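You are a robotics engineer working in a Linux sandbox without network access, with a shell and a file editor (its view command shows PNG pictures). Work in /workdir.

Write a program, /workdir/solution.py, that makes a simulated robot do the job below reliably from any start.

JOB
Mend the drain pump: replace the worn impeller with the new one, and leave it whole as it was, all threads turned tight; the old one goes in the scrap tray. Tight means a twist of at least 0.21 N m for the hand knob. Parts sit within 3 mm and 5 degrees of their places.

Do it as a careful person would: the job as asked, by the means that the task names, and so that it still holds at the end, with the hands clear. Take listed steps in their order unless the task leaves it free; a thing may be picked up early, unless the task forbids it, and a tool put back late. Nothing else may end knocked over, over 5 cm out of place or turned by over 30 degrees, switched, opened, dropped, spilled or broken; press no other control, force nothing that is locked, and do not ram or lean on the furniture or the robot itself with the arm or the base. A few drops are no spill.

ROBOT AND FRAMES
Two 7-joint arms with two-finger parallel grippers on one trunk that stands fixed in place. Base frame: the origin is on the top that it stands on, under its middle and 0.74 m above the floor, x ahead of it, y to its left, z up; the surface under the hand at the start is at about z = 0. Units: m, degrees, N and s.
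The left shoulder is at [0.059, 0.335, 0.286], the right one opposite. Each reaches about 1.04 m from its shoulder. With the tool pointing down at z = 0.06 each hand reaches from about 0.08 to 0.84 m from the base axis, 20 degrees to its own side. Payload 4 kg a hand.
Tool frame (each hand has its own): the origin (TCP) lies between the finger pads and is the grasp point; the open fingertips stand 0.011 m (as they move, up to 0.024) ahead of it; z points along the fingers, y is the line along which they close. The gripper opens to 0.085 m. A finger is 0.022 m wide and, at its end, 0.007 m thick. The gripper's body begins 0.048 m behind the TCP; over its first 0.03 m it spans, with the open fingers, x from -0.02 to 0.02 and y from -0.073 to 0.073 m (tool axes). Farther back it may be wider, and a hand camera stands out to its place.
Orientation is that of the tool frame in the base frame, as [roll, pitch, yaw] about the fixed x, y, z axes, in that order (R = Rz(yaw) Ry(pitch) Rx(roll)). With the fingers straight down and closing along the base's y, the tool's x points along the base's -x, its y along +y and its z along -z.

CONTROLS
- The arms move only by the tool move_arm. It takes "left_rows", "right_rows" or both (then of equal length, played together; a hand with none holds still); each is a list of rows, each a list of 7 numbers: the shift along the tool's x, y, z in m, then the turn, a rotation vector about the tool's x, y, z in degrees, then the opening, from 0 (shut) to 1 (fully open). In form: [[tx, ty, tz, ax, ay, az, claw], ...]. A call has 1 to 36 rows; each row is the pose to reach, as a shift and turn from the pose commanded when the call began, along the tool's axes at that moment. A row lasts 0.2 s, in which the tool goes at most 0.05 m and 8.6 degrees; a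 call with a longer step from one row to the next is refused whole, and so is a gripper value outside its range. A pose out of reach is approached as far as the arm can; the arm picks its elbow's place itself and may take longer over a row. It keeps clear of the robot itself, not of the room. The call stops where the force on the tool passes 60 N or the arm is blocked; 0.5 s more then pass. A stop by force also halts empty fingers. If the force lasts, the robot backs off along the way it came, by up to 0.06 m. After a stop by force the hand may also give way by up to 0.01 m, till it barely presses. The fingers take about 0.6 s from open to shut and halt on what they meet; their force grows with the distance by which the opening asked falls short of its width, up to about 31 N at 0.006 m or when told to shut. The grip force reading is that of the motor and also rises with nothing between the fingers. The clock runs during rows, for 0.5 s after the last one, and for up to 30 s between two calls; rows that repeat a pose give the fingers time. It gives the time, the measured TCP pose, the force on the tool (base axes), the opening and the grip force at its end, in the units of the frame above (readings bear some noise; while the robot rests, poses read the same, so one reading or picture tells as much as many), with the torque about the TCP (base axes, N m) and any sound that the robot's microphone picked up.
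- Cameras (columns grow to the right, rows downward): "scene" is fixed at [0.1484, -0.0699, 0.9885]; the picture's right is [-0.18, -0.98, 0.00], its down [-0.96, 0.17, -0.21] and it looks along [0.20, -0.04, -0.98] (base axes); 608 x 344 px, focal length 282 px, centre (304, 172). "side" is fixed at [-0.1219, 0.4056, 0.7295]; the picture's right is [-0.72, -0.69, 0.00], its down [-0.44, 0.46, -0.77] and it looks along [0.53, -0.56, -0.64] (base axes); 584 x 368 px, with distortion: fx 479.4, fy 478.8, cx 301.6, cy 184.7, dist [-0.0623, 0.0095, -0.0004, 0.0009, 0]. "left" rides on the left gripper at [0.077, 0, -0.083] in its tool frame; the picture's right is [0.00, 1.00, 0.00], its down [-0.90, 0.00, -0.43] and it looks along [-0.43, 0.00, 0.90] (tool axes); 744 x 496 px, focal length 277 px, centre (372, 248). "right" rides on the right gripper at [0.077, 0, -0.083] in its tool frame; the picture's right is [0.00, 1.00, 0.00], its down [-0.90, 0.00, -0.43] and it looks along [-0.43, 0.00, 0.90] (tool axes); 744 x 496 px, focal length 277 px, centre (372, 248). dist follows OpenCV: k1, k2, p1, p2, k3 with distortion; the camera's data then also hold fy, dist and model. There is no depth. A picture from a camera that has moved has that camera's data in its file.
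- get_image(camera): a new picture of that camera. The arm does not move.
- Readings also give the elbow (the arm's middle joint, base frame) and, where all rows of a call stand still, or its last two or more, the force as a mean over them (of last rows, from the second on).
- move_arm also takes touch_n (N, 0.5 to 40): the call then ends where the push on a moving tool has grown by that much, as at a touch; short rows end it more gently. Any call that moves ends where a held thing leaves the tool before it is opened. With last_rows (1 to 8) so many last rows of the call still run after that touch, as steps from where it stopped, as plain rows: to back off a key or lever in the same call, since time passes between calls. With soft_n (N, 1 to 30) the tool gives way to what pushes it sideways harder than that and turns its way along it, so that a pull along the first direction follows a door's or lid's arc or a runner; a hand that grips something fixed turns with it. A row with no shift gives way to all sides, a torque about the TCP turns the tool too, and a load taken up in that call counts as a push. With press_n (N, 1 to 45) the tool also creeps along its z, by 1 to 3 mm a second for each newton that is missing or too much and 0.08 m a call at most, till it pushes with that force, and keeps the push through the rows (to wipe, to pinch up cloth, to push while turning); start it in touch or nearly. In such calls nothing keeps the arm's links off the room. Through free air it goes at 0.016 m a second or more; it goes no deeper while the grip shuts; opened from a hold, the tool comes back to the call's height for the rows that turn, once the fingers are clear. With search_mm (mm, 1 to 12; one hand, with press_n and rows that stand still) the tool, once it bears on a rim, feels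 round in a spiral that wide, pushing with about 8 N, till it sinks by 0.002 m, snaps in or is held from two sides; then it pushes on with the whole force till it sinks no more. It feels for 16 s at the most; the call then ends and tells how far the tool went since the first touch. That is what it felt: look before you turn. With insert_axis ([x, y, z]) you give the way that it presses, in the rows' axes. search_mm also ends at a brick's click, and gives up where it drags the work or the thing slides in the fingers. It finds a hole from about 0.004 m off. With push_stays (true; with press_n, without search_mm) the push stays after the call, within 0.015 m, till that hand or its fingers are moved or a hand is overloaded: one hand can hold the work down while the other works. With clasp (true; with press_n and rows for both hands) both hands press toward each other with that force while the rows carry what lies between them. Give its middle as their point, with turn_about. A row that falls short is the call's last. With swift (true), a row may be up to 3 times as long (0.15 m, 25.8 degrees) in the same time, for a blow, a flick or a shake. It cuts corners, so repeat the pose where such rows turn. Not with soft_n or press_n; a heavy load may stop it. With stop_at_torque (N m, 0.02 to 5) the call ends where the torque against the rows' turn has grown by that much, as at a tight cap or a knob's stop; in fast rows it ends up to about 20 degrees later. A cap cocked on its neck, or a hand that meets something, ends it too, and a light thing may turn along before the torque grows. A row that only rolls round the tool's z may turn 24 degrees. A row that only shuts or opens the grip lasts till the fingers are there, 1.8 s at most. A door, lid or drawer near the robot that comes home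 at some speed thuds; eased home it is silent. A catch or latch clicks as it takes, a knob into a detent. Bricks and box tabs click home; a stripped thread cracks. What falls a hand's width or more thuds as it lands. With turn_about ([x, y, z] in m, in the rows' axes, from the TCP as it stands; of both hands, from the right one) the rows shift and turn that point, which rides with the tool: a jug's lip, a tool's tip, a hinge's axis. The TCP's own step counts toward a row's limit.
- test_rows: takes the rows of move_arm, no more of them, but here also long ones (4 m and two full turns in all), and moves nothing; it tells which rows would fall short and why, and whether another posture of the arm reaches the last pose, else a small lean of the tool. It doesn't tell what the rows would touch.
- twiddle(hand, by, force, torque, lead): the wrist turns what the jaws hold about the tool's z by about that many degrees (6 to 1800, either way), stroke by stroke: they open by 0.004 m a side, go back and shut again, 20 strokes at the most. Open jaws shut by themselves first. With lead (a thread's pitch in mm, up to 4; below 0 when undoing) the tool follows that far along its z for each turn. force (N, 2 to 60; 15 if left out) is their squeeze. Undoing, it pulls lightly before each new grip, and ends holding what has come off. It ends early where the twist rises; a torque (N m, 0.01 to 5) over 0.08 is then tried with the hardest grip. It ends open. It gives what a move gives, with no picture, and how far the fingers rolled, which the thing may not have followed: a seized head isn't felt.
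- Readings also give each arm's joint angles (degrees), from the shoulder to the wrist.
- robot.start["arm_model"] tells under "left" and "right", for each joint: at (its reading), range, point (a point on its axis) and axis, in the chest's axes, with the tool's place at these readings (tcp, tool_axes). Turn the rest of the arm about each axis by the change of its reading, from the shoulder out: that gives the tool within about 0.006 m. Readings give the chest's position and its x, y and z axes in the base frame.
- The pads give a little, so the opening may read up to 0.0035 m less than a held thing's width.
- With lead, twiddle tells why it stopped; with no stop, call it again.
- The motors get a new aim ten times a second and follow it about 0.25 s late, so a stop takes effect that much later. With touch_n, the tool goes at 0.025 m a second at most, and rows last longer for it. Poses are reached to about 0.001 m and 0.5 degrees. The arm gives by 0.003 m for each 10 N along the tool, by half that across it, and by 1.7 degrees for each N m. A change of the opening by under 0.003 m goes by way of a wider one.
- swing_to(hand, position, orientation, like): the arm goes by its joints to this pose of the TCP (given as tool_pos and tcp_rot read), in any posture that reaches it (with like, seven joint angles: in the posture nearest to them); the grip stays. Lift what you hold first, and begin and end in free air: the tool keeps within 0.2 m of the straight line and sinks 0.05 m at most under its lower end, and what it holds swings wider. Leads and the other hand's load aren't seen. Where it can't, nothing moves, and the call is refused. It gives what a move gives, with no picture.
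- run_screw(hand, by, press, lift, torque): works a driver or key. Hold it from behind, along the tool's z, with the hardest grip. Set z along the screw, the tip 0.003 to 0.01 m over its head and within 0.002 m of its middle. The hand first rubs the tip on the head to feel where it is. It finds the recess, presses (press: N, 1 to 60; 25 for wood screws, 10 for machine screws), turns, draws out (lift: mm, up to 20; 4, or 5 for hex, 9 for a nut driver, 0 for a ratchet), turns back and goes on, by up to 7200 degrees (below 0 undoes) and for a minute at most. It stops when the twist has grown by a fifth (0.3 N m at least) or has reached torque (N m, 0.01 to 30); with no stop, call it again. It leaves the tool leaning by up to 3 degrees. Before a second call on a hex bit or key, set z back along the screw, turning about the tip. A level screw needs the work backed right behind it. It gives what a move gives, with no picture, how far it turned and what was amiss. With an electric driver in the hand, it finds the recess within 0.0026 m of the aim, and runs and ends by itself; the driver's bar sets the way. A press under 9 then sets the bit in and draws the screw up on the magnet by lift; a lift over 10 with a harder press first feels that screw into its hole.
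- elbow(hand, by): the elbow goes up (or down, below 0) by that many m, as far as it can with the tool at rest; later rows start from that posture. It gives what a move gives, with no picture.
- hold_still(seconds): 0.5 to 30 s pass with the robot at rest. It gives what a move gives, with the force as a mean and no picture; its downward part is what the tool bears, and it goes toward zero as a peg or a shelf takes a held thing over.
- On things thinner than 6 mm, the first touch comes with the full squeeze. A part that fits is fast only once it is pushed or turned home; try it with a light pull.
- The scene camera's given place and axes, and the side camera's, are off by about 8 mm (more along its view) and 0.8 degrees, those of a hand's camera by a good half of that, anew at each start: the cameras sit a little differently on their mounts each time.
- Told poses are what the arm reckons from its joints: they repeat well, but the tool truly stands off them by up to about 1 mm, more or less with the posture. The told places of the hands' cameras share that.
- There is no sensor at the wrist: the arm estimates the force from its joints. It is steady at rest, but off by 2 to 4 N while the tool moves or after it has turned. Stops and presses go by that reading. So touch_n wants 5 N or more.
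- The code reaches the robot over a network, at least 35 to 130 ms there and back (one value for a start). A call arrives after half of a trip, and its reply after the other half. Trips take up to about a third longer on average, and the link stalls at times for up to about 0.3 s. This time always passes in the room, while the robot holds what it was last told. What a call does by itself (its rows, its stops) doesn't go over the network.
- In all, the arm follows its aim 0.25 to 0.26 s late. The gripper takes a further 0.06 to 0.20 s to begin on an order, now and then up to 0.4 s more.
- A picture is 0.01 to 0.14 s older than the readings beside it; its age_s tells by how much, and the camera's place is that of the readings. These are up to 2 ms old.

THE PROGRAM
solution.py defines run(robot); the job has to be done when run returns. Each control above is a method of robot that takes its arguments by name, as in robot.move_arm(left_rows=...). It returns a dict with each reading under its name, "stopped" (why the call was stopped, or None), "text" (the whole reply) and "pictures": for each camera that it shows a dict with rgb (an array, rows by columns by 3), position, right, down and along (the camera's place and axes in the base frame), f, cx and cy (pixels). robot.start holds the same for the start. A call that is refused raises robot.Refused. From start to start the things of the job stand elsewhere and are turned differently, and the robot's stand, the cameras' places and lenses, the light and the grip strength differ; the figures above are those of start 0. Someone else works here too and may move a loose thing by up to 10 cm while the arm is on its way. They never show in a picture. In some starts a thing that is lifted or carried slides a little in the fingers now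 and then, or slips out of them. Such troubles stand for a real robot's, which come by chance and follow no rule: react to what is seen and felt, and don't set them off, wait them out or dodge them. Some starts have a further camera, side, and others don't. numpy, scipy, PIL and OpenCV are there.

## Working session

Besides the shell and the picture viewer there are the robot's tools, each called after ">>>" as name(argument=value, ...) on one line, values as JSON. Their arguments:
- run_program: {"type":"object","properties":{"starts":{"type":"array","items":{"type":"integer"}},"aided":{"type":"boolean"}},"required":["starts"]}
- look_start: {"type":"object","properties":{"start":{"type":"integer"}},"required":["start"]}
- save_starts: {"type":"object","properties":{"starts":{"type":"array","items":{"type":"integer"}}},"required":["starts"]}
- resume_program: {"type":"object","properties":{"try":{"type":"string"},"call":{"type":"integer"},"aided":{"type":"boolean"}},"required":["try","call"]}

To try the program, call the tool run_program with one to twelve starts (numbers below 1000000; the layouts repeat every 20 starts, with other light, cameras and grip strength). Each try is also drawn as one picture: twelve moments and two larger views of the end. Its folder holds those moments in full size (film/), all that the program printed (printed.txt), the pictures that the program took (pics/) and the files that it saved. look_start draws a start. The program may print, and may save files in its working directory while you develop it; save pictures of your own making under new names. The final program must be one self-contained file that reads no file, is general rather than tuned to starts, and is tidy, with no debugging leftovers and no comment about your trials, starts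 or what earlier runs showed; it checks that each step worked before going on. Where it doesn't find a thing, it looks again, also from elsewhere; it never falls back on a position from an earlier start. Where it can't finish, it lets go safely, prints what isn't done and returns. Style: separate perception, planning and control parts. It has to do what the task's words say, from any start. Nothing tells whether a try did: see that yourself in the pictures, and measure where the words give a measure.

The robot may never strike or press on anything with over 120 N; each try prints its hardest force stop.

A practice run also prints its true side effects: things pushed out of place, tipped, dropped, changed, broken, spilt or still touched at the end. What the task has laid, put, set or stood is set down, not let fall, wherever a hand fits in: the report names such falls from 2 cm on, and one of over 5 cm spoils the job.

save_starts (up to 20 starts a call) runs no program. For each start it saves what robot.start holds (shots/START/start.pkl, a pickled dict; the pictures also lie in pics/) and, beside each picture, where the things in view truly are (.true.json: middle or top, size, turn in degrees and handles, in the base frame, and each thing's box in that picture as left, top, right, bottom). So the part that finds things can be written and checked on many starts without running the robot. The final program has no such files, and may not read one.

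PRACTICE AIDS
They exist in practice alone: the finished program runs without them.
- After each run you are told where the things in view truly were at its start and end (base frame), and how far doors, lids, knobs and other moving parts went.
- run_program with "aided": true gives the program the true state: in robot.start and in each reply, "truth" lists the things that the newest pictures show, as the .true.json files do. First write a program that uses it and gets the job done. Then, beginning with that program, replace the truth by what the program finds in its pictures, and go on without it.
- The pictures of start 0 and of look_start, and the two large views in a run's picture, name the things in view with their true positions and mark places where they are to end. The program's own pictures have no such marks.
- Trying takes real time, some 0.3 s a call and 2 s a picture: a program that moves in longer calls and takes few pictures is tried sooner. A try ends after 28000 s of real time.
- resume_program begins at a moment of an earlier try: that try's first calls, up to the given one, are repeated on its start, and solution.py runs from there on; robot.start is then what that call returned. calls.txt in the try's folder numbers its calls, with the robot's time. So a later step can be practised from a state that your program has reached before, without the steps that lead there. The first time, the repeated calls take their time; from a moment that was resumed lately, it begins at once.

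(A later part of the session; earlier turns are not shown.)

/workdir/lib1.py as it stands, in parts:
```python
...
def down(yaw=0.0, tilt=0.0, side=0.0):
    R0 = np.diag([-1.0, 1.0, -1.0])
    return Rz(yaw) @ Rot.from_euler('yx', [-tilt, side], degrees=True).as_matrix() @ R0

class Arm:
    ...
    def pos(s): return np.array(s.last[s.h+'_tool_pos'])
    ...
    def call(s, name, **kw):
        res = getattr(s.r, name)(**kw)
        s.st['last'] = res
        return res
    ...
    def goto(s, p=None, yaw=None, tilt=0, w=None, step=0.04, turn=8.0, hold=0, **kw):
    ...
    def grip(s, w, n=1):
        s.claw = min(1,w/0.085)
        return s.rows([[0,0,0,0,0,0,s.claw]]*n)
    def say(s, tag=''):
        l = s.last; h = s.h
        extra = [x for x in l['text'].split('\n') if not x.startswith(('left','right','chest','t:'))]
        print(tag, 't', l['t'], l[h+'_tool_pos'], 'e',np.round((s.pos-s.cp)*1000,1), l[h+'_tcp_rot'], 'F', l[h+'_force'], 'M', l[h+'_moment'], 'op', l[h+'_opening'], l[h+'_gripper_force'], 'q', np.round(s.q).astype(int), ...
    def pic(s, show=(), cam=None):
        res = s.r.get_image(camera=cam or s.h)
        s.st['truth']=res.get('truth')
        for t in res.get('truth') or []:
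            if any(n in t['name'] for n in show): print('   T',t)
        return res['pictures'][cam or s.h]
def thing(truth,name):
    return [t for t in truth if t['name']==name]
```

>>> run_program(starts=[0,1,2], aided=true)

```text
start 0: the program ran to its end; ended at 42 s after 22 calls; force stops 0; side effects: none; picture: runs/004_start0/film.png
truly, at the start (base frame, m): new impeller middle [0.231, 0.039, 0.014], turned -157.0 degrees; pump housing middle [0.311, 0.0, 0.094], turned -90.0 degrees; clamp plate middle [0.325, 0.0, 0.108], turned -90.0 degrees; hand knob middle [0.325, 0.046, 0.116], turned -90.0 degrees; hand knob middle [0.325, -0.046, 0.116], turned -90.0 degrees; bomba scrap top [0.383, -0.173, 0.004], turned 22.0 degrees; leaflet middle [0.588, -0.029, 0.133], turned -89.0 degrees; scrap tray middle [0.383, -0.173, 0.012], turned 22.0 degrees
truly, at the end (base frame, m): new impeller middle [0.231, 0.039, 0.014], turned -157.0 degrees; pump housing middle [0.311, 0.0, 0.094], turned -90.0 degrees; clamp plate middle [0.325, 0.0, 0.108], turned -90.0 degrees; hand knob middle [0.325, 0.046, 0.119], turned 54.0 degrees; hand knob middle [0.325, -0.046, 0.116], turned -90.0 degrees; bomba scrap top [0.383, -0.173, 0.004], turned 22.0 degrees; scrap tray middle [0.383, -0.173, 0.012], turned 22.0 degrees; leaflet middle [0.588, -0.029, 0.133], turned -89.0 degrees
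1 -2.1] [179.8, 0.1, 54.1] F [-1.3, 9.7, -11.9] M [-1.09, 0.37, -0.28] op 0.0299 31.3 q [ 98  55  92 114 -57  78 -41] []
open t 14.5 [0.3251, 0.0458, 0.1442] e [ 0.1 -0.2  0.4] [179.8, 0.1, 54.1] F [2.2, 5.0, -4.6] M [-0.81, 0.42, -0.27] op 0.04 0.0 q [ 98  55  92 113 -57  78 -41] []
back t 18.5 [0.3254, 0.0463, 0.1436] e [ 0.4  0.3 -0.2] [-179.7, 0.0, 125.7] F [-2.4, -2.0, 0.3] M [0.42, -0.32, 0.1] op 0.04 0.1 q [  0  56 -85 110  58  75 131] []
grip t 19.9 [0.3247, 0.046, 0.144] e [-0.3  0.   0.2] [-179.6, 0.0, 125.8] F [-2.7, -2.5, 1.2] M [0.27, -0.41, 0.08] op 0.0299 30.8 q [  0  55 -85 110  58  75 130] []
undo t 24.0 [0.3242, 0.0458, 0.1449] e [-0.8 -0.2  1.1] [179.8, 0.2, 54.3] F [-1.8, 9.8, -3.5] M [-0.93, 0.62, -0.39] op 0.0299 31.1 q [ 98  54  91 113 -56  77 -42] []
pull t 24.8 [0.3241, 0.0458, 0.1449] e [-0.9 -0.2 -1.9] [179.8, 0.1, 54.4] F [-0.3, 8.9, -10.7] M [-1.04, 0.51, -0.36] op 0.0299 31.3 q [ 98  54  91 113 -56  77 -43] []
open t 26.0 [0.3249, 0.0454, 0.1447] e [-0.1 -0.6  0.1] [179.8, 0.1, 53.9] F [2.5, 5.6, -3.8] M [-1.02, 0.41, -0.25] op 0.04 0.0 q [ 98  54  91 113 -56  77 -42] []
back t 30.1 [0.3252, 0.0463, 0.145] e [0.2 0.3 0.4] [-179.8, 0.0, 125.9] F [-1.8, -3.0, 1.6] M [0.51, -0.36, 0.08] op 0.04 0.1 q [  0  57 -87 110  59  76 129] []
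grip t 31.2 [0.3245, 0.0461, 0.1448] e [-0.5  0.1  0.2] [-179.8, -0.1, 125.9] F [-2.5, -3.6, 2.0] M [0.61, -0.34, -0.01] op 0.0299 31.0 q [  0  57 -87 110  59  76 129] []
undo t 35.3 [0.3243, 0.0459, 0.1456] e [-0.7 -0.1  1. ] [179.9, 0.2, 54.3] F [0.1, 10.7, -5.3] M [-1.02, 0.64, -0.27] op 0.0299 30.8 q [ 98  51  88 113 -54  74 -44] []
pull t 36.0 [0.3242, 0.0459, 0.1456] e [-0.8 -0.1 -2. ] [179.8, 0.1, 54.3] F [3.4, 9.1, -12.7] M [-1.01, 0.66, -0.33] op 0.0299 30.7 q [ 98  51  88 113 -54  74 -44] []
open t 37.3 [0.325, 0.0461, 0.1452] e [ 0.   0.1 -0.2] [179.8, 0.1, 53.8] F [3.9, 5.5, -4.9] M [-0.86, 0.5, -0.35] op 0.04 0.0 q [ 98  51  88 113 -54  74 -44] []
back t 41.3 [0.3251, 0.0461, 0.146] e [0.1 0.1 0.6] [-179.9, 0.0, 125.6] F [-1.5, -1.1, 1.2] M [0.3, -0.29, 0.13] op 0.04 0.1 q [  0  59 -89 110  61  79 128] []
   T {'name': 'hand knob', 'centre': [0.325, 0.046, 0.119], 'size': [0.032, 0.03, 0.025], 'yaw': 54.0, 'tilt': 0, 'foot_top_z': [0.106, 0.131]}
   T {'name': 'hand knob', 'centre': [0.325, -0.046, 0.116], 'size': [0.032, 0.03, 0.025], 'yaw': -90.0, 'tilt': 0, 'foot_top_z': [0.104, 0.129]}
row 1 steps farther than a row can; nothing moved
row 1 steps farther than a row can; nothing moved

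start 1: the program ran to its end; ended at 46 s after 22 calls; force stops 0; side effects: none; picture: runs/004_start1/film.png
truly, at the start (base frame, m): new impeller middle [0.157, -0.036, 0.014], turned 21.0 degrees; pump housing middle [0.311, 0.1, 0.094], turned -90.0 degrees; clamp plate middle [0.325, 0.1, 0.108], turned -90.0 degrees; hand knob middle [0.325, 0.146, 0.116], turned -90.0 degrees; hand knob middle [0.325, 0.054, 0.116], turned -90.0 degrees; bomba scrap top [0.395, -0.19, 0.004], turned -90.0 degrees; leaflet middle [0.516, 0.133, 0.133], turned -77.0 degrees; scrap tray middle [0.395, -0.19, 0.012], turned -90.0 degrees
truly, at the end (base frame, m): new impeller middle [0.157, -0.036, 0.014], turned 21.0 degrees; pump housing middle [0.311, 0.1, 0.094], turned -90.0 degrees; clamp plate middle [0.325, 0.1, 0.108], turned -90.0 degrees; hand knob middle [0.325, 0.146, 0.118], turned -74.0 degrees; hand knob middle [0.325, 0.054, 0.116], turned -90.0 degrees; bomba scrap top [0.395, -0.19, 0.004], turned -90.0 degrees; leaflet middle [0.516, 0.133, 0.133], turned -77.0 degrees; scrap tray middle [0.395, -0.19, 0.012], turned -90.0 degrees
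299 38.8 q [  32   88 -116   78   93  116  175] []
open t 15.0 [0.3255, 0.1443, 0.1429] e [ 0.5 -1.7 -0.9] [179.8, -0.3, -74.3] F [1.5, -3.5, 1.3] M [0.61, 0.48, 0.01] op 0.0401 0.0 q [  32   86 -114   78   92  115  176] []
back t 19.5 [0.3256, 0.1451, 0.1429] e [ 0.6 -0.9 -0.9] [179.9, 0.2, -2.7] F [-2.4, 2.5, -1.0] M [-0.29, -0.55, -0.21] op 0.0401 0.0 q [ 95  58  74  81 -55  82 -24] []
grip t 20.6 [0.3259, 0.1459, 0.1431] e [ 0.9 -0.1 -0.7] [179.7, 0.2, -2.6] F [-1.5, 6.2, -1.8] M [-0.3, -0.72, -0.04] op 0.0299 38.7 q [ 95  58  74  80 -55  82 -24] []
undo t 25.4 [0.3252, 0.1451, 0.1441] e [ 0.2 -0.9  0.3] [179.7, 0.2, -74.3] F [-1.1, -0.8, 1.7] M [0.27, 0.47, -0.15] op 0.0299 38.4 q [  31   85 -112   78   89  112  176] []
pull t 26.1 [0.3252, 0.1451, 0.1441] e [ 0.2 -0.9 -2.7] [179.7, 0.2, -74.3] F [-1.3, 1.0, -2.7] M [0.23, 0.34, -0.11] op 0.0299 38.6 q [  32   86 -113   78   91  114  176] []
open t 27.4 [0.3255, 0.1447, 0.1442] e [ 0.5 -1.3 -0.4] [179.7, 0.2, -74.3] F [1.5, -2.3, 1.0] M [0.09, 0.49, 0.04] op 0.0401 0.1 q [  31   86 -113   78   90  113  176] []
back t 32.4 [0.3261, 0.1438, 0.1436] e [ 1.1 -2.2 -1. ] [179.9, 0.2, -2.5] F [-3.1, 3.1, -0.8] M [-0.45, -0.54, -0.23] op 0.0401 0.0 q [ 95  58  75  81 -56  82 -23] []
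grip t 33.4 [0.3262, 0.1459, 0.1444] e [ 1.2 -0.1 -0.2] [-179.8, 0.1, -2.4] F [-2.1, 7.2, -0.9] M [-0.41, -0.78, -0.24] op 0.0299 38.9 q [ 95  58  75  81 -56  82 -23] []
undo t 38.0 [0.3254, 0.1445, 0.1453] e [ 0.4 -1.5  0.7] [179.9, 0.2, -74.4] F [0.6, -0.4, 2.5] M [0.14, 0.48, -0.13] op 0.0299 38.7 q [  31   85 -111   78   89  112  175] []
pull t 38.8 [0.3254, 0.1445, 0.1453] e [ 0.4 -1.5 -2.3] [179.9, 0.2, -74.4] F [0.1, 1.1, -2.6] M [0.17, 0.39, -0.11] op 0.0299 38.8 q [  32   86 -114   78   91  114  175] []
open t 41.0 [0.3255, 0.1445, 0.1443] e [ 0.5 -1.5 -1.1] [179.8, 0.2, -74.4] F [1.6, -1.9, -0.3] M [0.27, 0.48, 0.09] op 0.0401 0.0 q [  32   86 -114   78   91  114  175] []
back t 45.4 [0.3253, 0.1458, 0.1447] e [ 0.3 -0.2 -0.7] [-179.9, 0.1, -2.6] F [-3.1, 3.4, -1.8] M [-0.41, -0.61, -0.14] op 0.0401 0.1 q [ 95  58  74  81 -55  82 -24] []
   T {'name': 'hand knob', 'centre': [0.325, 0.146, 0.118], 'size': [0.032, 0.03, 0.025], 'yaw': -74.0, 'tilt': 0, 'foot_top_z': [0.106, 0.131]}
   T {'name': 'hand knob', 'centre': [0.325, 0.054, 0.116], 'size': [0.032, 0.03, 0.025], 'yaw': -90.0, 'tilt': 0, 'foot_top_z': [0.104, 0.129]}
row 1 steps farther than a row can; nothing moved
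row 1 steps farther than a row can; nothing moved

start 2: the program ran to its end; ended at 43 s after 22 calls; force stops 0; side effects: none; picture: runs/004_start2/film.png
truly, at the start (base frame, m): new impeller middle [0.19, 0.168, 0.014], turned 56.0 degrees; pump housing middle [0.261, 0.05, 0.094], turned -90.0 degrees; clamp plate middle [0.275, 0.05, 0.108], turned -90.0 degrees; hand knob middle [0.275, 0.096, 0.116], turned -90.0 degrees; hand knob middle [0.275, 0.004, 0.116], turned -90.0 degrees; bomba scrap top [0.327, -0.159, 0.004], turned -91.0 degrees; leaflet middle [0.517, -0.029, 0.133], turned -94.0 degrees; scrap tray middle [0.327, -0.159, 0.012], turned -91.0 degrees
truly, at the end (base frame, m): new impeller middle [0.19, 0.168, 0.014], turned 56.0 degrees; pump housing middle [0.261, 0.05, 0.094], turned -90.0 degrees; clamp plate middle [0.275, 0.05, 0.108], turned -90.0 degrees; hand knob middle [0.275, 0.096, 0.119], turned -60.0 degrees; hand knob middle [0.275, 0.004, 0.116], turned -90.0 degrees; bomba scrap top [0.327, -0.159, 0.004], turned -91.0 degrees; leaflet middle [0.517, -0.029, 0.133], turned -94.0 degrees; scrap tray middle [0.327, -0.159, 0.012], turned -91.0 degrees
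 0.2] op 0.03 39.6 q [  30   87 -116   93   86  116  175] []
open t 14.5 [0.2749, 0.0953, 0.1435] e [-0.1 -0.7 -0.3] [-180.0, -0.1, -60.5] F [-2.3, -1.6, 1.3] M [0.22, -0.53, 0.13] op 0.0402 0.0 q [  30   87 -116   93   86  116  175] []
back t 18.9 [0.2748, 0.096, 0.1435] e [-0.2  0.  -0.3] [-179.7, -0.1, 11.3] F [2.2, -1.8, 1.8] M [0.28, 0.57, -0.03] op 0.0402 0.1 q [103  50  72  96 -50  72  -9] []
grip t 19.9 [0.2752, 0.0957, 0.1435] e [ 0.2 -0.3 -0.3] [-179.8, -0.1, 11.4] F [2.1, -1.3, 1.3] M [0.13, 0.52, -0.05] op 0.03 40.3 q [103  50  72  96 -50  72  -9] []
undo t 24.6 [0.2757, 0.0956, 0.1436] e [ 0.7 -0.4 -0.2] [-180.0, 0.2, -60.6] F [-2.4, 3.2, 1.5] M [-0.03, -0.53, 0.19] op 0.03 39.9 q [  29   88 -116   93   86  116  175] []
pull t 25.4 [0.2757, 0.0956, 0.1436] e [ 0.7 -0.4 -3.2] [-180.0, 0.2, -60.5] F [-1.3, 4.3, -4.7] M [0.09, -0.42, 0.22] op 0.03 39.9 q [  29   88 -116   93   86  116  176] []
open t 26.6 [0.2752, 0.0955, 0.1445] e [ 0.2 -0.5 -0.1] [-180.0, 0.2, -60.5] F [-1.1, -0.4, 1.6] M [0.04, -0.32, 0.26] op 0.0402 0.1 q [  29   87 -116   93   86  116  175] []
back t 31.0 [0.2752, 0.0958, 0.1447] e [ 0.2 -0.2  0.1] [-180.0, -0.1, 11.6] F [-0.8, -0.8, 1.6] M [0.11, 0.08, -0.23] op 0.0402 0.0 q [103  50  72  96 -49  72  -9] []
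grip t 32.0 [0.2755, 0.0956, 0.1445] e [ 0.5 -0.4 -0.1] [-180.0, 0.0, 11.6] F [-0.1, -0.8, 1.7] M [0.1, 0.16, -0.24] op 0.03 39.9 q [103  49  72  96 -49  72  -9] []
undo t 36.6 [0.2759, 0.0953, 0.1447] e [ 0.9 -0.7  0.1] [180.0, 0.1, -60.6] F [-1.5, 1.0, 1.0] M [0.02, -0.57, 0.25] op 0.03 40.2 q [  30   88 -116   93   86  116  175] []
pull t 37.4 [0.2759, 0.0953, 0.1447] e [ 0.9 -0.7 -2.9] [180.0, 0.1, -60.6] F [-1.1, 2.3, -3.2] M [0.01, -0.5, 0.24] op 0.03 39.7 q [  30   88 -116   93   86  116  175] []
open t 38.7 [0.2754, 0.0951, 0.1451] e [ 0.4 -0.9 -0.3] [180.0, 0.1, -60.6] F [-2.4, -1.1, 0.7] M [0.11, -0.52, 0.18] op 0.0402 0.0 q [  29   87 -116   93   86  116  175] []
back t 43.1 [0.2742, 0.0958, 0.1454] e [-0.8 -0.2  0. ] [-179.9, -0.1, 11.2] F [2.5, -0.8, 1.0] M [0.13, 0.52, -0.18] op 0.0402 0.1 q [103  49  72  96 -49  72  -9] []
   T {'name': 'hand knob', 'centre': [0.275, 0.096, 0.119], 'size': [0.032, 0.03, 0.025], 'yaw': -60.0, 'tilt': 0, 'foot_top_z': [0.106, 0.131]}
   T {'name': 'hand knob', 'centre': [0.275, 0.004, 0.116], 'size': [0.032, 0.03, 0.025], 'yaw': -90.0, 'tilt': 0, 'foot_top_z': [0.104, 0.129]}
row 1 steps farther than a row can; nothing moved
row 1 steps farther than a row can; nothing moved
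```

```bash
cd /workdir; ls -ld --time-style=full-iso runs/*/printed.txt; for D in $(ls -d runs/* | tail -3); do echo $D; head -12 $D/printed.txt; done
```

```text
-rw-r--r-- 1 agent agent 6267 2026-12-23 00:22:16.375437130 +0000 runs/002_start0/printed.txt
-rw-r--r-- 1 agent agent 3443 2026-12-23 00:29:27.521028429 +0000 runs/003_start0/printed.txt
-rw-r--r-- 1 agent agent 3558 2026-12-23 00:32:28.229845550 +0000 runs/004_start0/printed.txt
-rw-r--r-- 1 agent agent 3647 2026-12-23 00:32:35.869865376 +0000 runs/004_start1/printed.txt
-rw-r--r-- 1 agent agent 3605 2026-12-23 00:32:30.853845660 +0000 runs/004_start2/printed.txt
runs/004_start0
park t 3.1 [0.3008, -0.5496, 0.3795] e [ 0.8  0.4 -0.5] [179.9, 0.2, 180.0] F [-1.0, 0.6, 0.8] M [-0.2, -0.16, 0.15] op 0.0853 0.1 q [-101   39 -110   90   37  102  175] []
above t 4.8 [0.3243, 0.046, 0.1997] e [-0.7  0.  -0.3] [179.9, 0.2, -180.0] F [-0.3, 1.0, -1.4] M [-0.13, 0.03, -0.13] op 0.0415 0.1 q [ 10  26 -52 105  24  60 109] []
turn t 6.1 [0.3251, 0.0453, 0.2005] e [ 0.1 -0.7  0.5] [-179.7, 0.3, 126.0] F [-2.0, -1.9, 0.2] M [0.38, -0.29, 0.03] op 0.0415 0.0 q [ -2  51 -90 105  52  81 134] []
down t 7.3 [0.3249, 0.046, 0.1432] e [-0.1  0.   0.2] [179.9, -0.1, 126.0] F [-0.9, -1.5, 1.5] M [0.33, -0.28, 0.07] op 0.0415 0.1 q [  0  55 -85 110  58  75 130] []
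grip t 8.4 [0.3246, 0.0459, 0.1431] e [-0.4 -0.1  0.1] [-180.0, 0.0, 126.0] F [-1.7, -2.5, 1.6] M [0.25, -0.25, 0.15] op 0.0299 31.0 q [  0  55 -85 110  58  74 130] []
undo t 12.5 [0.3243, 0.046, 0.1439] e [-0.7  0.   0.9] [179.8, 0.2, 54.1] F [-2.8, 10.6, -5.1] M [-1.01, 0.45, -0.21] op 0.0299 30.9 q [ 98  55  92 114 -57  78 -41] []
pull t 13.2 [0.3242, 0.0459, 0.1439] e [-0.8 -0.1 -2.1] [179.8, 0.1, 54.1] F [-1.3, 9.7, -11.9] M [-1.09, 0.37, -0.28] op 0.0299 31.3 q [ 98  55  92 114 -57  78 -41] []
open t 14.5 [0.3251, 0.0458, 0.1442] e [ 0.1 -0.2  0.4] [179.8, 0.1, 54.1] F [2.2, 5.0, -4.6] M [-0.81, 0.42, -0.27] op 0.04 0.0 q [ 98  55  92 113 -57  78 -41] []
back t 18.5 [0.3254, 0.0463, 0.1436] e [ 0.4  0.3 -0.2] [-179.7, 0.0, 125.7] F [-2.4, -2.0, 0.3] M [0.42, -0.32, 0.1] op 0.04 0.1 q [  0  56 -85 110  58  75 131] []
grip t 19.9 [0.3247, 0.046, 0.144] e [-0.3  0.   0.2] [-179.6, 0.0, 125.8] F [-2.7, -2.5, 1.2] M [0.27, -0.41, 0.08] op 0.0299 30.8 q [  0  55 -85 110  58  75 130] []
undo t 24.0 [0.3242, 0.0458, 0.1449] e [-0.8 -0.2  1.1] [179.8, 0.2, 54.3] F [-1.8, 9.8, -3.5] M [-0.93, 0.62, -0.39] op 0.0299 31.1 q [ 98  54  91 113 -56  77 -42] []
pull t 24.8 [0.3241, 0.0458, 0.1449] e [-0.9 -0.2 -1.9] [179.8, 0.1, 54.4] F [-0.3, 8.9, -10.7] M [-1.04, 0.51, -0.36] op 0.0299 31.3 q [ 98  54  91 113 -56  77 -43] []
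runs/004_start1
park t 2.3 [0.2989, 0.5505, 0.3804] e [-1.1  0.5  0.4] [-179.9, 0.4, 179.9] F [1.1, 1.2, -0.9] M [-0.04, 0.04, 0.12] op 0.0853 0.0 q [-102   39 -111   90   37  102  175] []
above t 4.7 [0.3248, 0.1465, 0.2006] e [-0.2  0.5  0.6] [179.9, -0.1, 180.0] F [-0.5, -0.2, 0.7] M [0.04, -0.08, -0.16] op 0.0425 0.0 q [ 48  39 -23  74  15  70 108] []
turn t 5.9 [0.3247, 0.1466, 0.2003] e [-0.3  0.6  0.3] [-179.9, -0.2, 125.7] F [-1.5, 1.7, -1.6] M [-0.13, -0.42, -0.11] op 0.0425 0.0 q [ 73  38  22  75 -14  70  76] []
down t 7.1 [0.3249, 0.1457, 0.1436] e [-0.1 -0.3  0.6] [-179.9, -0.1, 125.9] F [-1.6, 2.5, 0.3] M [-0.29, -0.33, -0.07] op 0.0425 0.1 q [ 72  41  20  80 -15  62  77] []
grip t 8.2 [0.3249, 0.146, 0.1434] e [-0.1 -0.   0.4] [180.0, -0.1, 125.9] F [-1.0, 3.2, -0.5] M [-0.47, -0.34, -0.01] op 0.0299 39.2 q [ 72  41  20  80 -15  62  77] []
undo t 13.0 [0.3252, 0.1454, 0.144] e [ 0.2 -0.6  1. ] [-179.9, 0.1, -74.3] F [-5.5, -3.9, 3.3] M [0.23, 0.15, 0.06] op 0.0299 38.7 q [  33   88 -118   78   94  117  175] []
pull t 13.7 [0.3252, 0.1453, 0.144] e [ 0.2 -0.7 -2. ] [-179.9, 0.1, -74.3] F [-4.9, -2.7, -2.3] M [0.35, 0.1, 0.11] op 0.0299 38.8 q [  32   88 -116   78   93  116  175] []
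open t 15.0 [0.3255, 0.1443, 0.1429] e [ 0.5 -1.7 -0.9] [179.8, -0.3, -74.3] F [1.5, -3.5, 1.3] M [0.61, 0.48, 0.01] op 0.0401 0.0 q [  32   86 -114   78   92  115  176] []
back t 19.5 [0.3256, 0.1451, 0.1429] e [ 0.6 -0.9 -0.9] [179.9, 0.2, -2.7] F [-2.4, 2.5, -1.0] M [-0.29, -0.55, -0.21] op 0.0401 0.0 q [ 95  58  74  81 -55  82 -24] []
grip t 20.6 [0.3259, 0.1459, 0.1431] e [ 0.9 -0.1 -0.7] [179.7, 0.2, -2.6] F [-1.5, 6.2, -1.8] M [-0.3, -0.72, -0.04] op 0.0299 38.7 q [ 95  58  74  80 -55  82 -24] []
undo t 25.4 [0.3252, 0.1451, 0.1441] e [ 0.2 -0.9  0.3] [179.7, 0.2, -74.3] F [-1.1, -0.8, 1.7] M [0.27, 0.47, -0.15] op 0.0299 38.4 q [  31   85 -112   78   89  112  176] []
pull t 26.1 [0.3252, 0.1451, 0.1441] e [ 0.2 -0.9 -2.7] [179.7, 0.2, -74.3] F [-1.3, 1.0, -2.7] M [0.23, 0.34, -0.11] op 0.0299 38.6 q [  32   86 -113   78   91  114  176] []
runs/004_start2
park t 2.9 [0.3005, 0.5492, 0.3799] e [ 0.5 -0.8 -0.1] [180.0, 0.1, 180.0] F [0.1, 0.1, -0.5] M [-0.1, -0.01, -0.12] op 0.085 0.1 q [ 82 -48  58  93  42 111 163] []
above t 4.9 [0.2749, 0.0966, 0.1994] e [-0.1  0.6 -0.6] [-179.5, 0.0, 179.9] F [0.2, 0.0, 1.4] M [0.0, -0.03, 0.09] op 0.0425 0.0 q [ 48  31 -24  88  14  64 105] []
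turn t 6.2 [0.2751, 0.0955, 0.1992] e [ 0.1 -0.5 -0.8] [-179.7, 0.2, 125.5] F [0.6, -0.9, 1.2] M [0.19, 0.11, -0.05] op 0.0425 0.1 q [ 77  29  21  90 -11  63  72] []
down t 7.4 [0.2753, 0.095, 0.142] e [ 0.3 -1.  -1. ] [-179.7, 0.3, 125.9] F [1.0, -0.7, 1.0] M [0.18, 0.24, -0.06] op 0.0425 0.1 q [ 75  33  19  95 -12  55  74] []
grip t 8.4 [0.2753, 0.0958, 0.1432] e [ 0.3 -0.2  0.2] [180.0, 0.2, 125.9] F [0.5, -0.3, 1.2] M [0.3, 0.13, -0.15] op 0.03 39.7 q [ 75  33  19  95 -12  54  74] []
undo t 12.5 [0.2756, 0.096, 0.1434] e [0.6 0.  0.4] [-179.7, -0.1, -60.6] F [-0.3, -1.0, 1.4] M [0.51, -0.65, 0.19] op 0.03 39.8 q [  30   88 -116   93   86  116  175] []
pull t 13.2 [0.2756, 0.096, 0.1434] e [ 0.6  0.  -2.6] [-179.7, -0.1, -60.6] F [0.2, 0.7, -3.9] M [0.52, -0.71, 0.2] op 0.03 39.6 q [  30   87 -116   93   86  116  175] []
open t 14.5 [0.2749, 0.0953, 0.1435] e [-0.1 -0.7 -0.3] [-180.0, -0.1, -60.5] F [-2.3, -1.6, 1.3] M [0.22, -0.53, 0.13] op 0.0402 0.0 q [  30   87 -116   93   86  116  175] []
back t 18.9 [0.2748, 0.096, 0.1435] e [-0.2  0.  -0.3] [-179.7, -0.1, 11.3] F [2.2, -1.8, 1.8] M [0.28, 0.57, -0.03] op 0.0402 0.1 q [103  50  72  96 -50  72  -9] []
grip t 19.9 [0.2752, 0.0957, 0.1435] e [ 0.2 -0.3 -0.3] [-179.8, -0.1, 11.4] F [2.1, -1.3, 1.3] M [0.13, 0.52, -0.05] op 0.03 40.3 q [103  50  72  96 -50  72  -9] []
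undo t 24.6 [0.2757, 0.0956, 0.1436] e [ 0.7 -0.4 -0.2] [-180.0, 0.2, -60.6] F [-2.4, 3.2, 1.5] M [-0.03, -0.53, 0.19] op 0.03 39.9 q [  29   88 -116   93   86  116  175] []
pull t 25.4 [0.2757, 0.0956, 0.1436] e [ 0.7 -0.4 -3.2] [-180.0, 0.2, -60.5] F [-1.3, 4.3, -4.7] M [0.09, -0.42, 0.22] op 0.03 39.9 q [  29   88 -116   93   86  116  176] []
```

```bash
cd /workdir; cat >> lib1.py <<'EOF'
def roll(A, dyaw, dz=0.0):
    q=A.q.copy(); ax=A.r.start['arm_model'][A.h] if 'arm_model' in A.r.start else None
    q[6]+= (-dyaw if A.h=='left' else dyaw)
    A.yaw+=dyaw; R=down(A.yaw); p=A.cp+[0,0,dz]
    res=A.call('swing_to',hand=A.h,position=[float(v) for v in p],orientation=[float(v) for v in Rot.from_matrix(R).as_euler('xyz',degrees=True)],like=[float(v) for v in q])
    A.cp,A.cR=p,R
    return res
def spots(truth,c):
    obs=[(np.array(thing(truth,'new impeller')[0]['centre'][:2]),0.03),(np.array(thing(truth,'scrap tray')[0]['centre'][:2]),0.08),(c[:2],0.085)]
    out=[]
    for r in (0.03,0.03,0.07,0.055):
        best=None
        for x in np.arange(0.16,c[0]+0.02,0.01):
            for y in np.arange(c[1]-0.25,c[1]+0.3,0.01):
                p=np.array([x,y])
                if all(np.linalg.norm(p-o)>ro+r+0.02 for o,ro in obs) and np.hypot(x-.06,y-.335)>0.2:
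                    d=np.linalg.norm(p-c[:2]-[0,0.03])
                    if best is None or d<best[0]: best=(d,p)
        obs.append((best[1],r)); out.append(np.r_[best[1],0])
    return out
EOF
cat > e4.py <<'EOF'
def run(robot):
    st={'last':robot.start}
    L,Rr=Arm(robot,'left',st),Arm(robot,'right',st)
    tr=robot.start['truth']
    c=np.array(thing(tr,'clamp plate')[0]['centre']); c[2]=0
    S=spots(tr,c); print(S)
    A,B=L,Rr
    B.goto([0.42,-0.4,0.38]); B.say('park')
    for n,k in enumerate((c+[0,0.046,0],c-[0,0.046,0])):
        A.goto(k+[0,0,0.2],w=0.040,yaw=0 if n==0 else A.yaw); A.say('above')
        y0=A.yaw-(160-A.q[6]); y0=np.ceil((y0-18)/36)*36+18
        roll(A,y0-A.yaw); A.say('turn')
        z=0.143
        A.goto(k+[0,0,z],step=0.02); A.say('down')
        for i in range(12):
            A.grip(0)
            if i<2: A.say('grip')
            roll(A,288,0.0008); A.say('undo')
            z+=0.0008
            A.goto(k+[0,0,z+0.003]); A.say('pull')
            if A.pos[2]>z+0.002: break
            A.goto(k+[0,0,z],w=0.039)
            roll(A,-288)
            if i<2: A.say('back')
        A.goto(k+[0,0,z+0.03],step=0.005,touch_n=10); A.say('lift')
        A.pic(['knob'])
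        roll(A,-A.yaw); A.pic(['knob'])
        A.goto(k+[0,0,0.2]); A.goto(S[n]+[0,0,0.2]); A.goto(S[n]+[0,0,0.05]); A.say('low')
        A.goto(S[n]+[0,0,0.03],step=0.002,touch_n=5); A.say('set')
        A.grip(0.042); A.pic(['knob']); A.goto(S[n]+[0,0,0.08]); A.pic(); A.goto(S[n]+[0,0,0.2])
    # plate
    A.goto(c+[0,0,0.2],w=0.058); A.goto(c+[0,0,0.16]); A.pic(); roll(A,90); A.pic()
    A.goto(c+[0,0,0.126],step=0.01); A.say('plate'); A.grip(0); A.say('grip'); A.pic()
    A.goto(c+[0,0,0.17],step=0.005,touch_n=10); A.say('lift'); A.pic(['plate'])
    A.goto(S[2]+[0,0,0.18]); A.goto(S[2]+[0,0,0.04]); A.goto(S[2]+[0,0,0.02],step=0.002,touch_n=5); A.say('set')
    A.grip(0.058); A.goto(S[2]+[0,0,0.07]); A.pic(['plate']); A.goto(S[2]+[0,0,0.19])
    # housing
    A.goto(c+[0,0,0.19],w=0.04); A.goto(c+[0,0,0.16]); A.pic(); roll(A,-90); A.pic()
    A.goto(c+[0,0,0.128],step=0.01); A.say('housing'); A.grip(0); A.say('grip'); A.pic()
    A.goto(c+[0,0,0.17],step=0.005,touch_n=30); A.say('lift'); A.pic(['housing'])
    A.goto(c+[0,0,0.21]); A.pic()
    A.goto(S[3]+[0,0,0.21]); A.goto(S[3]+[0,0,0.085]); A.goto(S[3]+[0,0,0.06],step=0.002,touch_n=5); A.say('set')
    A.grip(0.05); A.goto(S[3]+[0,0,0.12]); A.pic(['housing']); A.goto(S[3]+[0,0,0.19])
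    # impeller
    A.goto(c+[0,0,0.19],w=0.03); A.goto(c+[0,0,0.14]); A.pic(); roll(A,90); A.pic()
    A.goto(c+[0,0,0.106],step=0.005,touch_n=6); A.say('imp'); A.grip(0); A.say('grip'); A.pic()
    A.goto(c+[0,0,0.14],step=0.003,touch_n=30); A.say('lift'); A.pic(['impeller'])
    t=np.array(thing(tr,'scrap tray')[0]['centre']); t[2]=0
    A.goto(c+[0,0,0.18]); A.goto(t+[0,0,0.18]); A.goto(t+[0,0,0.06]); A.goto(t+[0,0,0.035],step=0.002,touch_n=5); A.say('set')
    A.grip(0.04); A.goto(t+[0,0,0.1]); A.pic(['impeller']); A.goto(t+[0,0,0.19])
    A.goto(c+[0,0,0.19],w=0.085); A.goto(c+[0,0,0.10]); A.pic(); A.goto(c+[0,-0.03,0.10]); A.pic()
    A.goto(c+[0,0,0.15]); roll(A,-90); A.pic(); A.goto(c+[0.04,0,0.15]); A.goto(c+[0.04,0,0.085]); A.pic(); A.goto(c+[0.06,0,0.075]); A.pic(); A.say()
    A.goto(c+[0.06,0,0.18]); A.goto(c+[0.0,0,0.2]); A.say('end')
EOF
cat lib1.py e4.py > solution.py
```

```text
(no output)
```

>>> run_program(starts=[0,2,9], aided=true)

```text
start 0: the program ran to its end; ended at 645 s after 178 calls; force stops 0; side effects: none; picture: runs/005_start0/film.png
truly, at the start (base frame, m): new impeller middle [0.231, 0.039, 0.014], turned -157.0 degrees; pump housing middle [0.311, 0.0, 0.094], turned -90.0 degrees; clamp plate middle [0.325, 0.0, 0.108], turned -90.0 degrees; hand knob middle [0.325, 0.046, 0.116], turned -90.0 degrees; hand knob middle [0.325, -0.046, 0.116], turned -90.0 degrees; bomba scrap top [0.383, -0.173, 0.004], turned 22.0 degrees; leaflet middle [0.588, -0.029, 0.133], turned -89.0 degrees; scrap tray middle [0.383, -0.173, 0.012], turned 22.0 degrees
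truly, at the end (base frame, m): new impeller middle [0.231, 0.039, 0.014], turned -157.0 degrees; pump housing middle [0.216, -0.131, 0.036], turned -90.0 degrees; clamp plate middle [0.161, 0.138, 0.008], turned -90.0 degrees; hand knob middle [0.28, 0.13, 0.013], turned 144.0 degrees; hand knob middle [0.189, -0.031, 0.013], turned -180.0 degrees; worn impeller middle [0.384, -0.173, 0.018], turned -90.0 degrees; bomba scrap top [0.383, -0.173, 0.004], turned 22.0 degrees; scrap tray middle [0.383, -0.173, 0.012], turned 22.0 degrees; leaflet middle [0.588, -0.029, 0.133], turned -89.0 degrees
.1704] e [0.3 0.1 0.4] [179.9, 0.1, -179.8] F [-0.7, -0.6, -1.6] M [0.18, -0.05, -0.24] op 0.0241 31.2 q [  7  60 -91 101  61  86  72] []
   T {'name': 'pump housing', 'centre': [0.311, 0.0, 0.137], 'size': [0.058, 0.085, 0.072], 'yaw': -90.0, 'tilt': 0, 'foot_top_z': [0.1, 0.173]}
set t 603.5 [0.2299, -0.1301, 0.0697] e [0. 0. 0.] [179.8, 0.0, -179.8] F [-0.3, 1.2, 1.0] M [0.07, -0.11, 0.27] op 0.0241 30.8 q [ 33  69 -78  94  69  77  58] ["stopped in row 11 (left hand): the force on the tool changed by as much as was asked; the commanded pose now lies on the row's line, as far along as the tool got"]
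   T {'name': 'pump housing', 'centre': [0.216, -0.131, 0.036], 'size': [0.058, 0.085, 0.072], 'yaw': -90.0, 'tilt': 0, 'foot_top_z': [0.0, 0.072]}
imp t 616.4 [0.3248, 0.0001, 0.1061] e [-0.2  0.1  0.1] [179.9, 0.1, -90.0] F [0.1, 0.2, 0.4] M [-0.04, 0.05, 0.21] op 0.0299 0.1 q [  8  62 -82 106  64  76 -19] []
grip t 617.6 [0.3247, -0.0, 0.1061] e [-0.3  0.   0.1] [179.9, 0.1, -89.9] F [-0.1, 0.0, -0.2] M [0.0, 0.13, 0.14] op 0.0148 30.3 q [  8  62 -82 106  64  76 -19] []
lift t 620.6 [0.325, 0.0001, 0.1404] e [0.  0.1 0.4] [180.0, 0.1, -89.9] F [-0.6, 0.2, -0.7] M [0.03, -0.24, -0.1] op 0.0148 30.3 q [  7  59 -85 104  61  79 -17] []
   T {'name': 'new impeller', 'centre': [0.231, 0.039, 0.014], 'size': [0.042, 0.042, 0.028], 'yaw': -157.0, 'tilt': 0, 'foot_top_z': [0.0, 0.028]}
   T {'name': 'worn impeller', 'centre': [0.326, 0.0, 0.113], 'size': [0.042, 0.042, 0.028], 'yaw': -90.0, 'tilt': 0, 'foot_top_z': [0.098, 0.127]}
set t 626.8 [0.3836, -0.173, 0.0458] e [0. 0. 0.] [179.9, 0.2, -90.0] F [0.6, 0.6, 0.8] M [-0.14, 0.2, 0.2] op 0.0148 30.6 q [ 30  75 -73  69  69  80  -5] ["stopped in row 10 (left hand): the force on the tool changed by as much as was asked; the commanded pose now lies on the row's line, as far along as the tool got"]
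   T {'name': 'new impeller', 'centre': [0.231, 0.039, 0.014], 'size': [0.042, 0.042, 0.028], 'yaw': -157.0, 'tilt': 0, 'foot_top_z': [0.0, 0.028]}
   T {'name': 'worn impeller', 'centre': [0.384, -0.173, 0.018], 'size': [0.042, 0.042, 0.028], 'yaw': -90.0, 'tilt': 0, 'foot_top_z': [0.004, 0.032]}
 t 642.5 [0.3851, 0.0002, 0.0747] e [ 0.1  0.2 -0.3] [-180.0, -0.2, -179.9] F [-3.5, -4.7, 4.0] M [0.57, -0.54, 0.29] op 0.0853 0.0 q [  6  65 -76 100  66  73  81] []
end t 644.6 [0.3249, -0.0, 0.2001] e [-0.1  0.   0.1] [-180.0, 0.2, 180.0] F [-1.9, -4.4, 5.1] M [0.86, -0.4, 0.22] op 0.0853 0.0 q [  6  52 -87  99  53  82  79] []

start 2: the program ran to its end; ended at 662 s after 178 calls; force stops 0; side effects: none; picture: runs/005_start2/film.png
truly, at the start (base frame, m): new impeller middle [0.19, 0.168, 0.014], turned 56.0 degrees; pump housing middle [0.261, 0.05, 0.094], turned -90.0 degrees; clamp plate middle [0.275, 0.05, 0.108], turned -90.0 degrees; hand knob middle [0.275, 0.096, 0.116], turned -90.0 degrees; hand knob middle [0.275, 0.004, 0.116], turned -90.0 degrees; bomba scrap top [0.327, -0.159, 0.004], turned -91.0 degrees; leaflet middle [0.517, -0.029, 0.133], turned -94.0 degrees; scrap tray middle [0.327, -0.159, 0.012], turned -91.0 degrees
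truly, at the end (base frame, m): new impeller middle [0.19, 0.168, 0.014], turned 56.0 degrees; pump housing middle [0.156, -0.139, 0.036], turned -90.0 degrees; clamp plate middle [0.27, 0.309, 0.008], turned -90.0 degrees; hand knob middle [0.27, 0.19, 0.013], turned 143.0 degrees; hand knob middle [0.16, -0.03, 0.013], turned 144.0 degrees; worn impeller middle [0.328, -0.159, 0.018], turned -90.0 degrees; bomba scrap top [0.327, -0.159, 0.004], turned -91.0 degrees; leaflet middle [0.517, -0.029, 0.133], turned -94.0 degrees; scrap tray middle [0.327, -0.159, 0.012], turned -91.0 degrees
06] e [ 0.5 -0.2  0.6] [179.9, -0.1, -179.8] F [-0.8, 0.7, -1.8] M [-0.16, 0.02, -0.1] op 0.0242 39.7 q [  4  35 -71 114  39  60  87] []
   T {'name': 'pump housing', 'centre': [0.261, 0.05, 0.136], 'size': [0.058, 0.085, 0.072], 'yaw': -90.0, 'tilt': 0, 'foot_top_z': [0.1, 0.172]}
set t 616.1 [0.1706, -0.1394, 0.0704] e [0. 0. 0.] [179.9, -0.1, -179.8] F [0.7, -0.4, 0.8] M [0.1, 0.07, 0.01] op 0.0242 40.0 q [ 46  52 -53  96  48  57  64] ["stopped in row 11 (left hand): the force on the tool changed by as much as was asked; the commanded pose now lies on the row's line, as far along as the tool got"]
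   T {'name': 'pump housing', 'centre': [0.156, -0.139, 0.036], 'size': [0.058, 0.085, 0.072], 'yaw': -90.0, 'tilt': 0, 'foot_top_z': [0.0, 0.072]}
imp t 630.6 [0.2748, 0.0495, 0.1053] e [-0.2 -0.5 -0.7] [179.6, 0.1, -89.8] F [-0.4, -0.8, 1.2] M [0.08, 0.02, 0.11] op 0.0296 0.0 q [ 10  40 -62 119  47  50 -10] []
grip t 631.8 [0.2748, 0.0496, 0.1054] e [-0.2 -0.4 -0.6] [-179.9, 0.3, -89.8] F [-0.6, -0.4, -0.1] M [-0.04, 0.0, 0.12] op 0.0148 39.9 q [ 11  40 -61 119  47  50 -10] []
lift t 634.9 [0.2746, 0.0498, 0.14] e [-0.4 -0.2  0. ] [-180.0, 0.3, -89.8] F [0.3, 0.0, -0.2] M [0.12, -0.08, -0.05] op 0.0148 39.9 q [  8  37 -66 116  42  55  -6] []
   T {'name': 'new impeller', 'centre': [0.19, 0.168, 0.014], 'size': [0.042, 0.042, 0.028], 'yaw': 56.0, 'tilt': 0, 'foot_top_z': [0.0, 0.028]}
   T {'name': 'worn impeller', 'centre': [0.275, 0.05, 0.113], 'size': [0.042, 0.042, 0.028], 'yaw': -90.0, 'tilt': 0, 'foot_top_z': [0.099, 0.127]}
set t 641.8 [0.3271, -0.1593, 0.0456] e [0. 0. 0.] [179.9, -0.1, -89.9] F [0.1, 1.3, 1.3] M [-0.2, 0.18, 0.22] op 0.0148 39.9 q [ 36  61 -52  80  51  63  -6] ["stopped in row 10 (left hand): the force on the tool changed by as much as was asked; the commanded pose now lies on the row's line, as far along as the tool got"]
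   T {'name': 'new impeller', 'centre': [0.19, 0.168, 0.014], 'size': [0.042, 0.042, 0.028], 'yaw': 56.0, 'tilt': 0, 'foot_top_z': [0.0, 0.028]}
   T {'name': 'worn impeller', 'centre': [0.328, -0.159, 0.018], 'size': [0.042, 0.042, 0.028], 'yaw': -90.0, 'tilt': 0, 'foot_top_z': [0.004, 0.032]}
 t 660.1 [0.3357, 0.0506, 0.0753] e [0.7 0.6 0.3] [179.9, -0.2, -180.0] F [-1.1, 0.3, 0.8] M [0.02, -0.37, -0.06] op 0.085 0.2 q [  9  45 -56 114  50  50  87] []
end t 662.4 [0.2755, 0.0501, 0.2003] e [0.5 0.1 0.3] [-180.0, 0.2, 179.9] F [-0.1, 0.3, -1.7] M [0.28, -0.1, -0.18] op 0.085 0.0 q [  2  31 -72 111  33  63  92] []

start 9: the program crashed; ended at 0 s after 0 calls; force stops 0; side effects: none; picture: runs/005_start9/film.png
truly, at the start (base frame, m): new impeller middle [0.346, 0.003, 0.014], turned 48.0 degrees; pump housing middle [0.311, 0.15, 0.094], turned -90.0 degrees; clamp plate middle [0.325, 0.15, 0.108], turned -90.0 degrees; hand knob middle [0.325, 0.196, 0.116], turned -90.0 degrees; hand knob middle [0.325, 0.104, 0.116], turned -90.0 degrees; bomba scrap top [0.198, -0.065, 0.004], turned -162.0 degrees; leaflet middle [0.541, 0.135, 0.133], turned -86.0 degrees; scrap tray middle [0.198, -0.065, 0.012], turned -162.0 degrees
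truly, at the end (base frame, m): new impeller middle [0.346, 0.003, 0.014], turned 48.0 degrees; pump housing middle [0.311, 0.15, 0.094], turned -90.0 degrees; clamp plate middle [0.325, 0.15, 0.108], turned -90.0 degrees; hand knob middle [0.325, 0.196, 0.116], turned -90.0 degrees; hand knob middle [0.325, 0.104, 0.116], turned -90.0 degrees; bomba scrap top [0.198, -0.065, 0.004], turned -162.0 degrees; leaflet middle [0.541, 0.135, 0.133], turned -86.0 degrees; scrap tray middle [0.198, -0.065, 0.012], turned -162.0 degrees
Traceback (most recent call last):
  File "solution.py", line 96, in run
    S=spots(tr,c); print(S)
  File "solution.py", line 89, in spots
    obs.append((best[1],r)); out.append(np.r_[best[1],0])
                ~~~~^^^
TypeError: 'NoneType' object is not subscriptable
```

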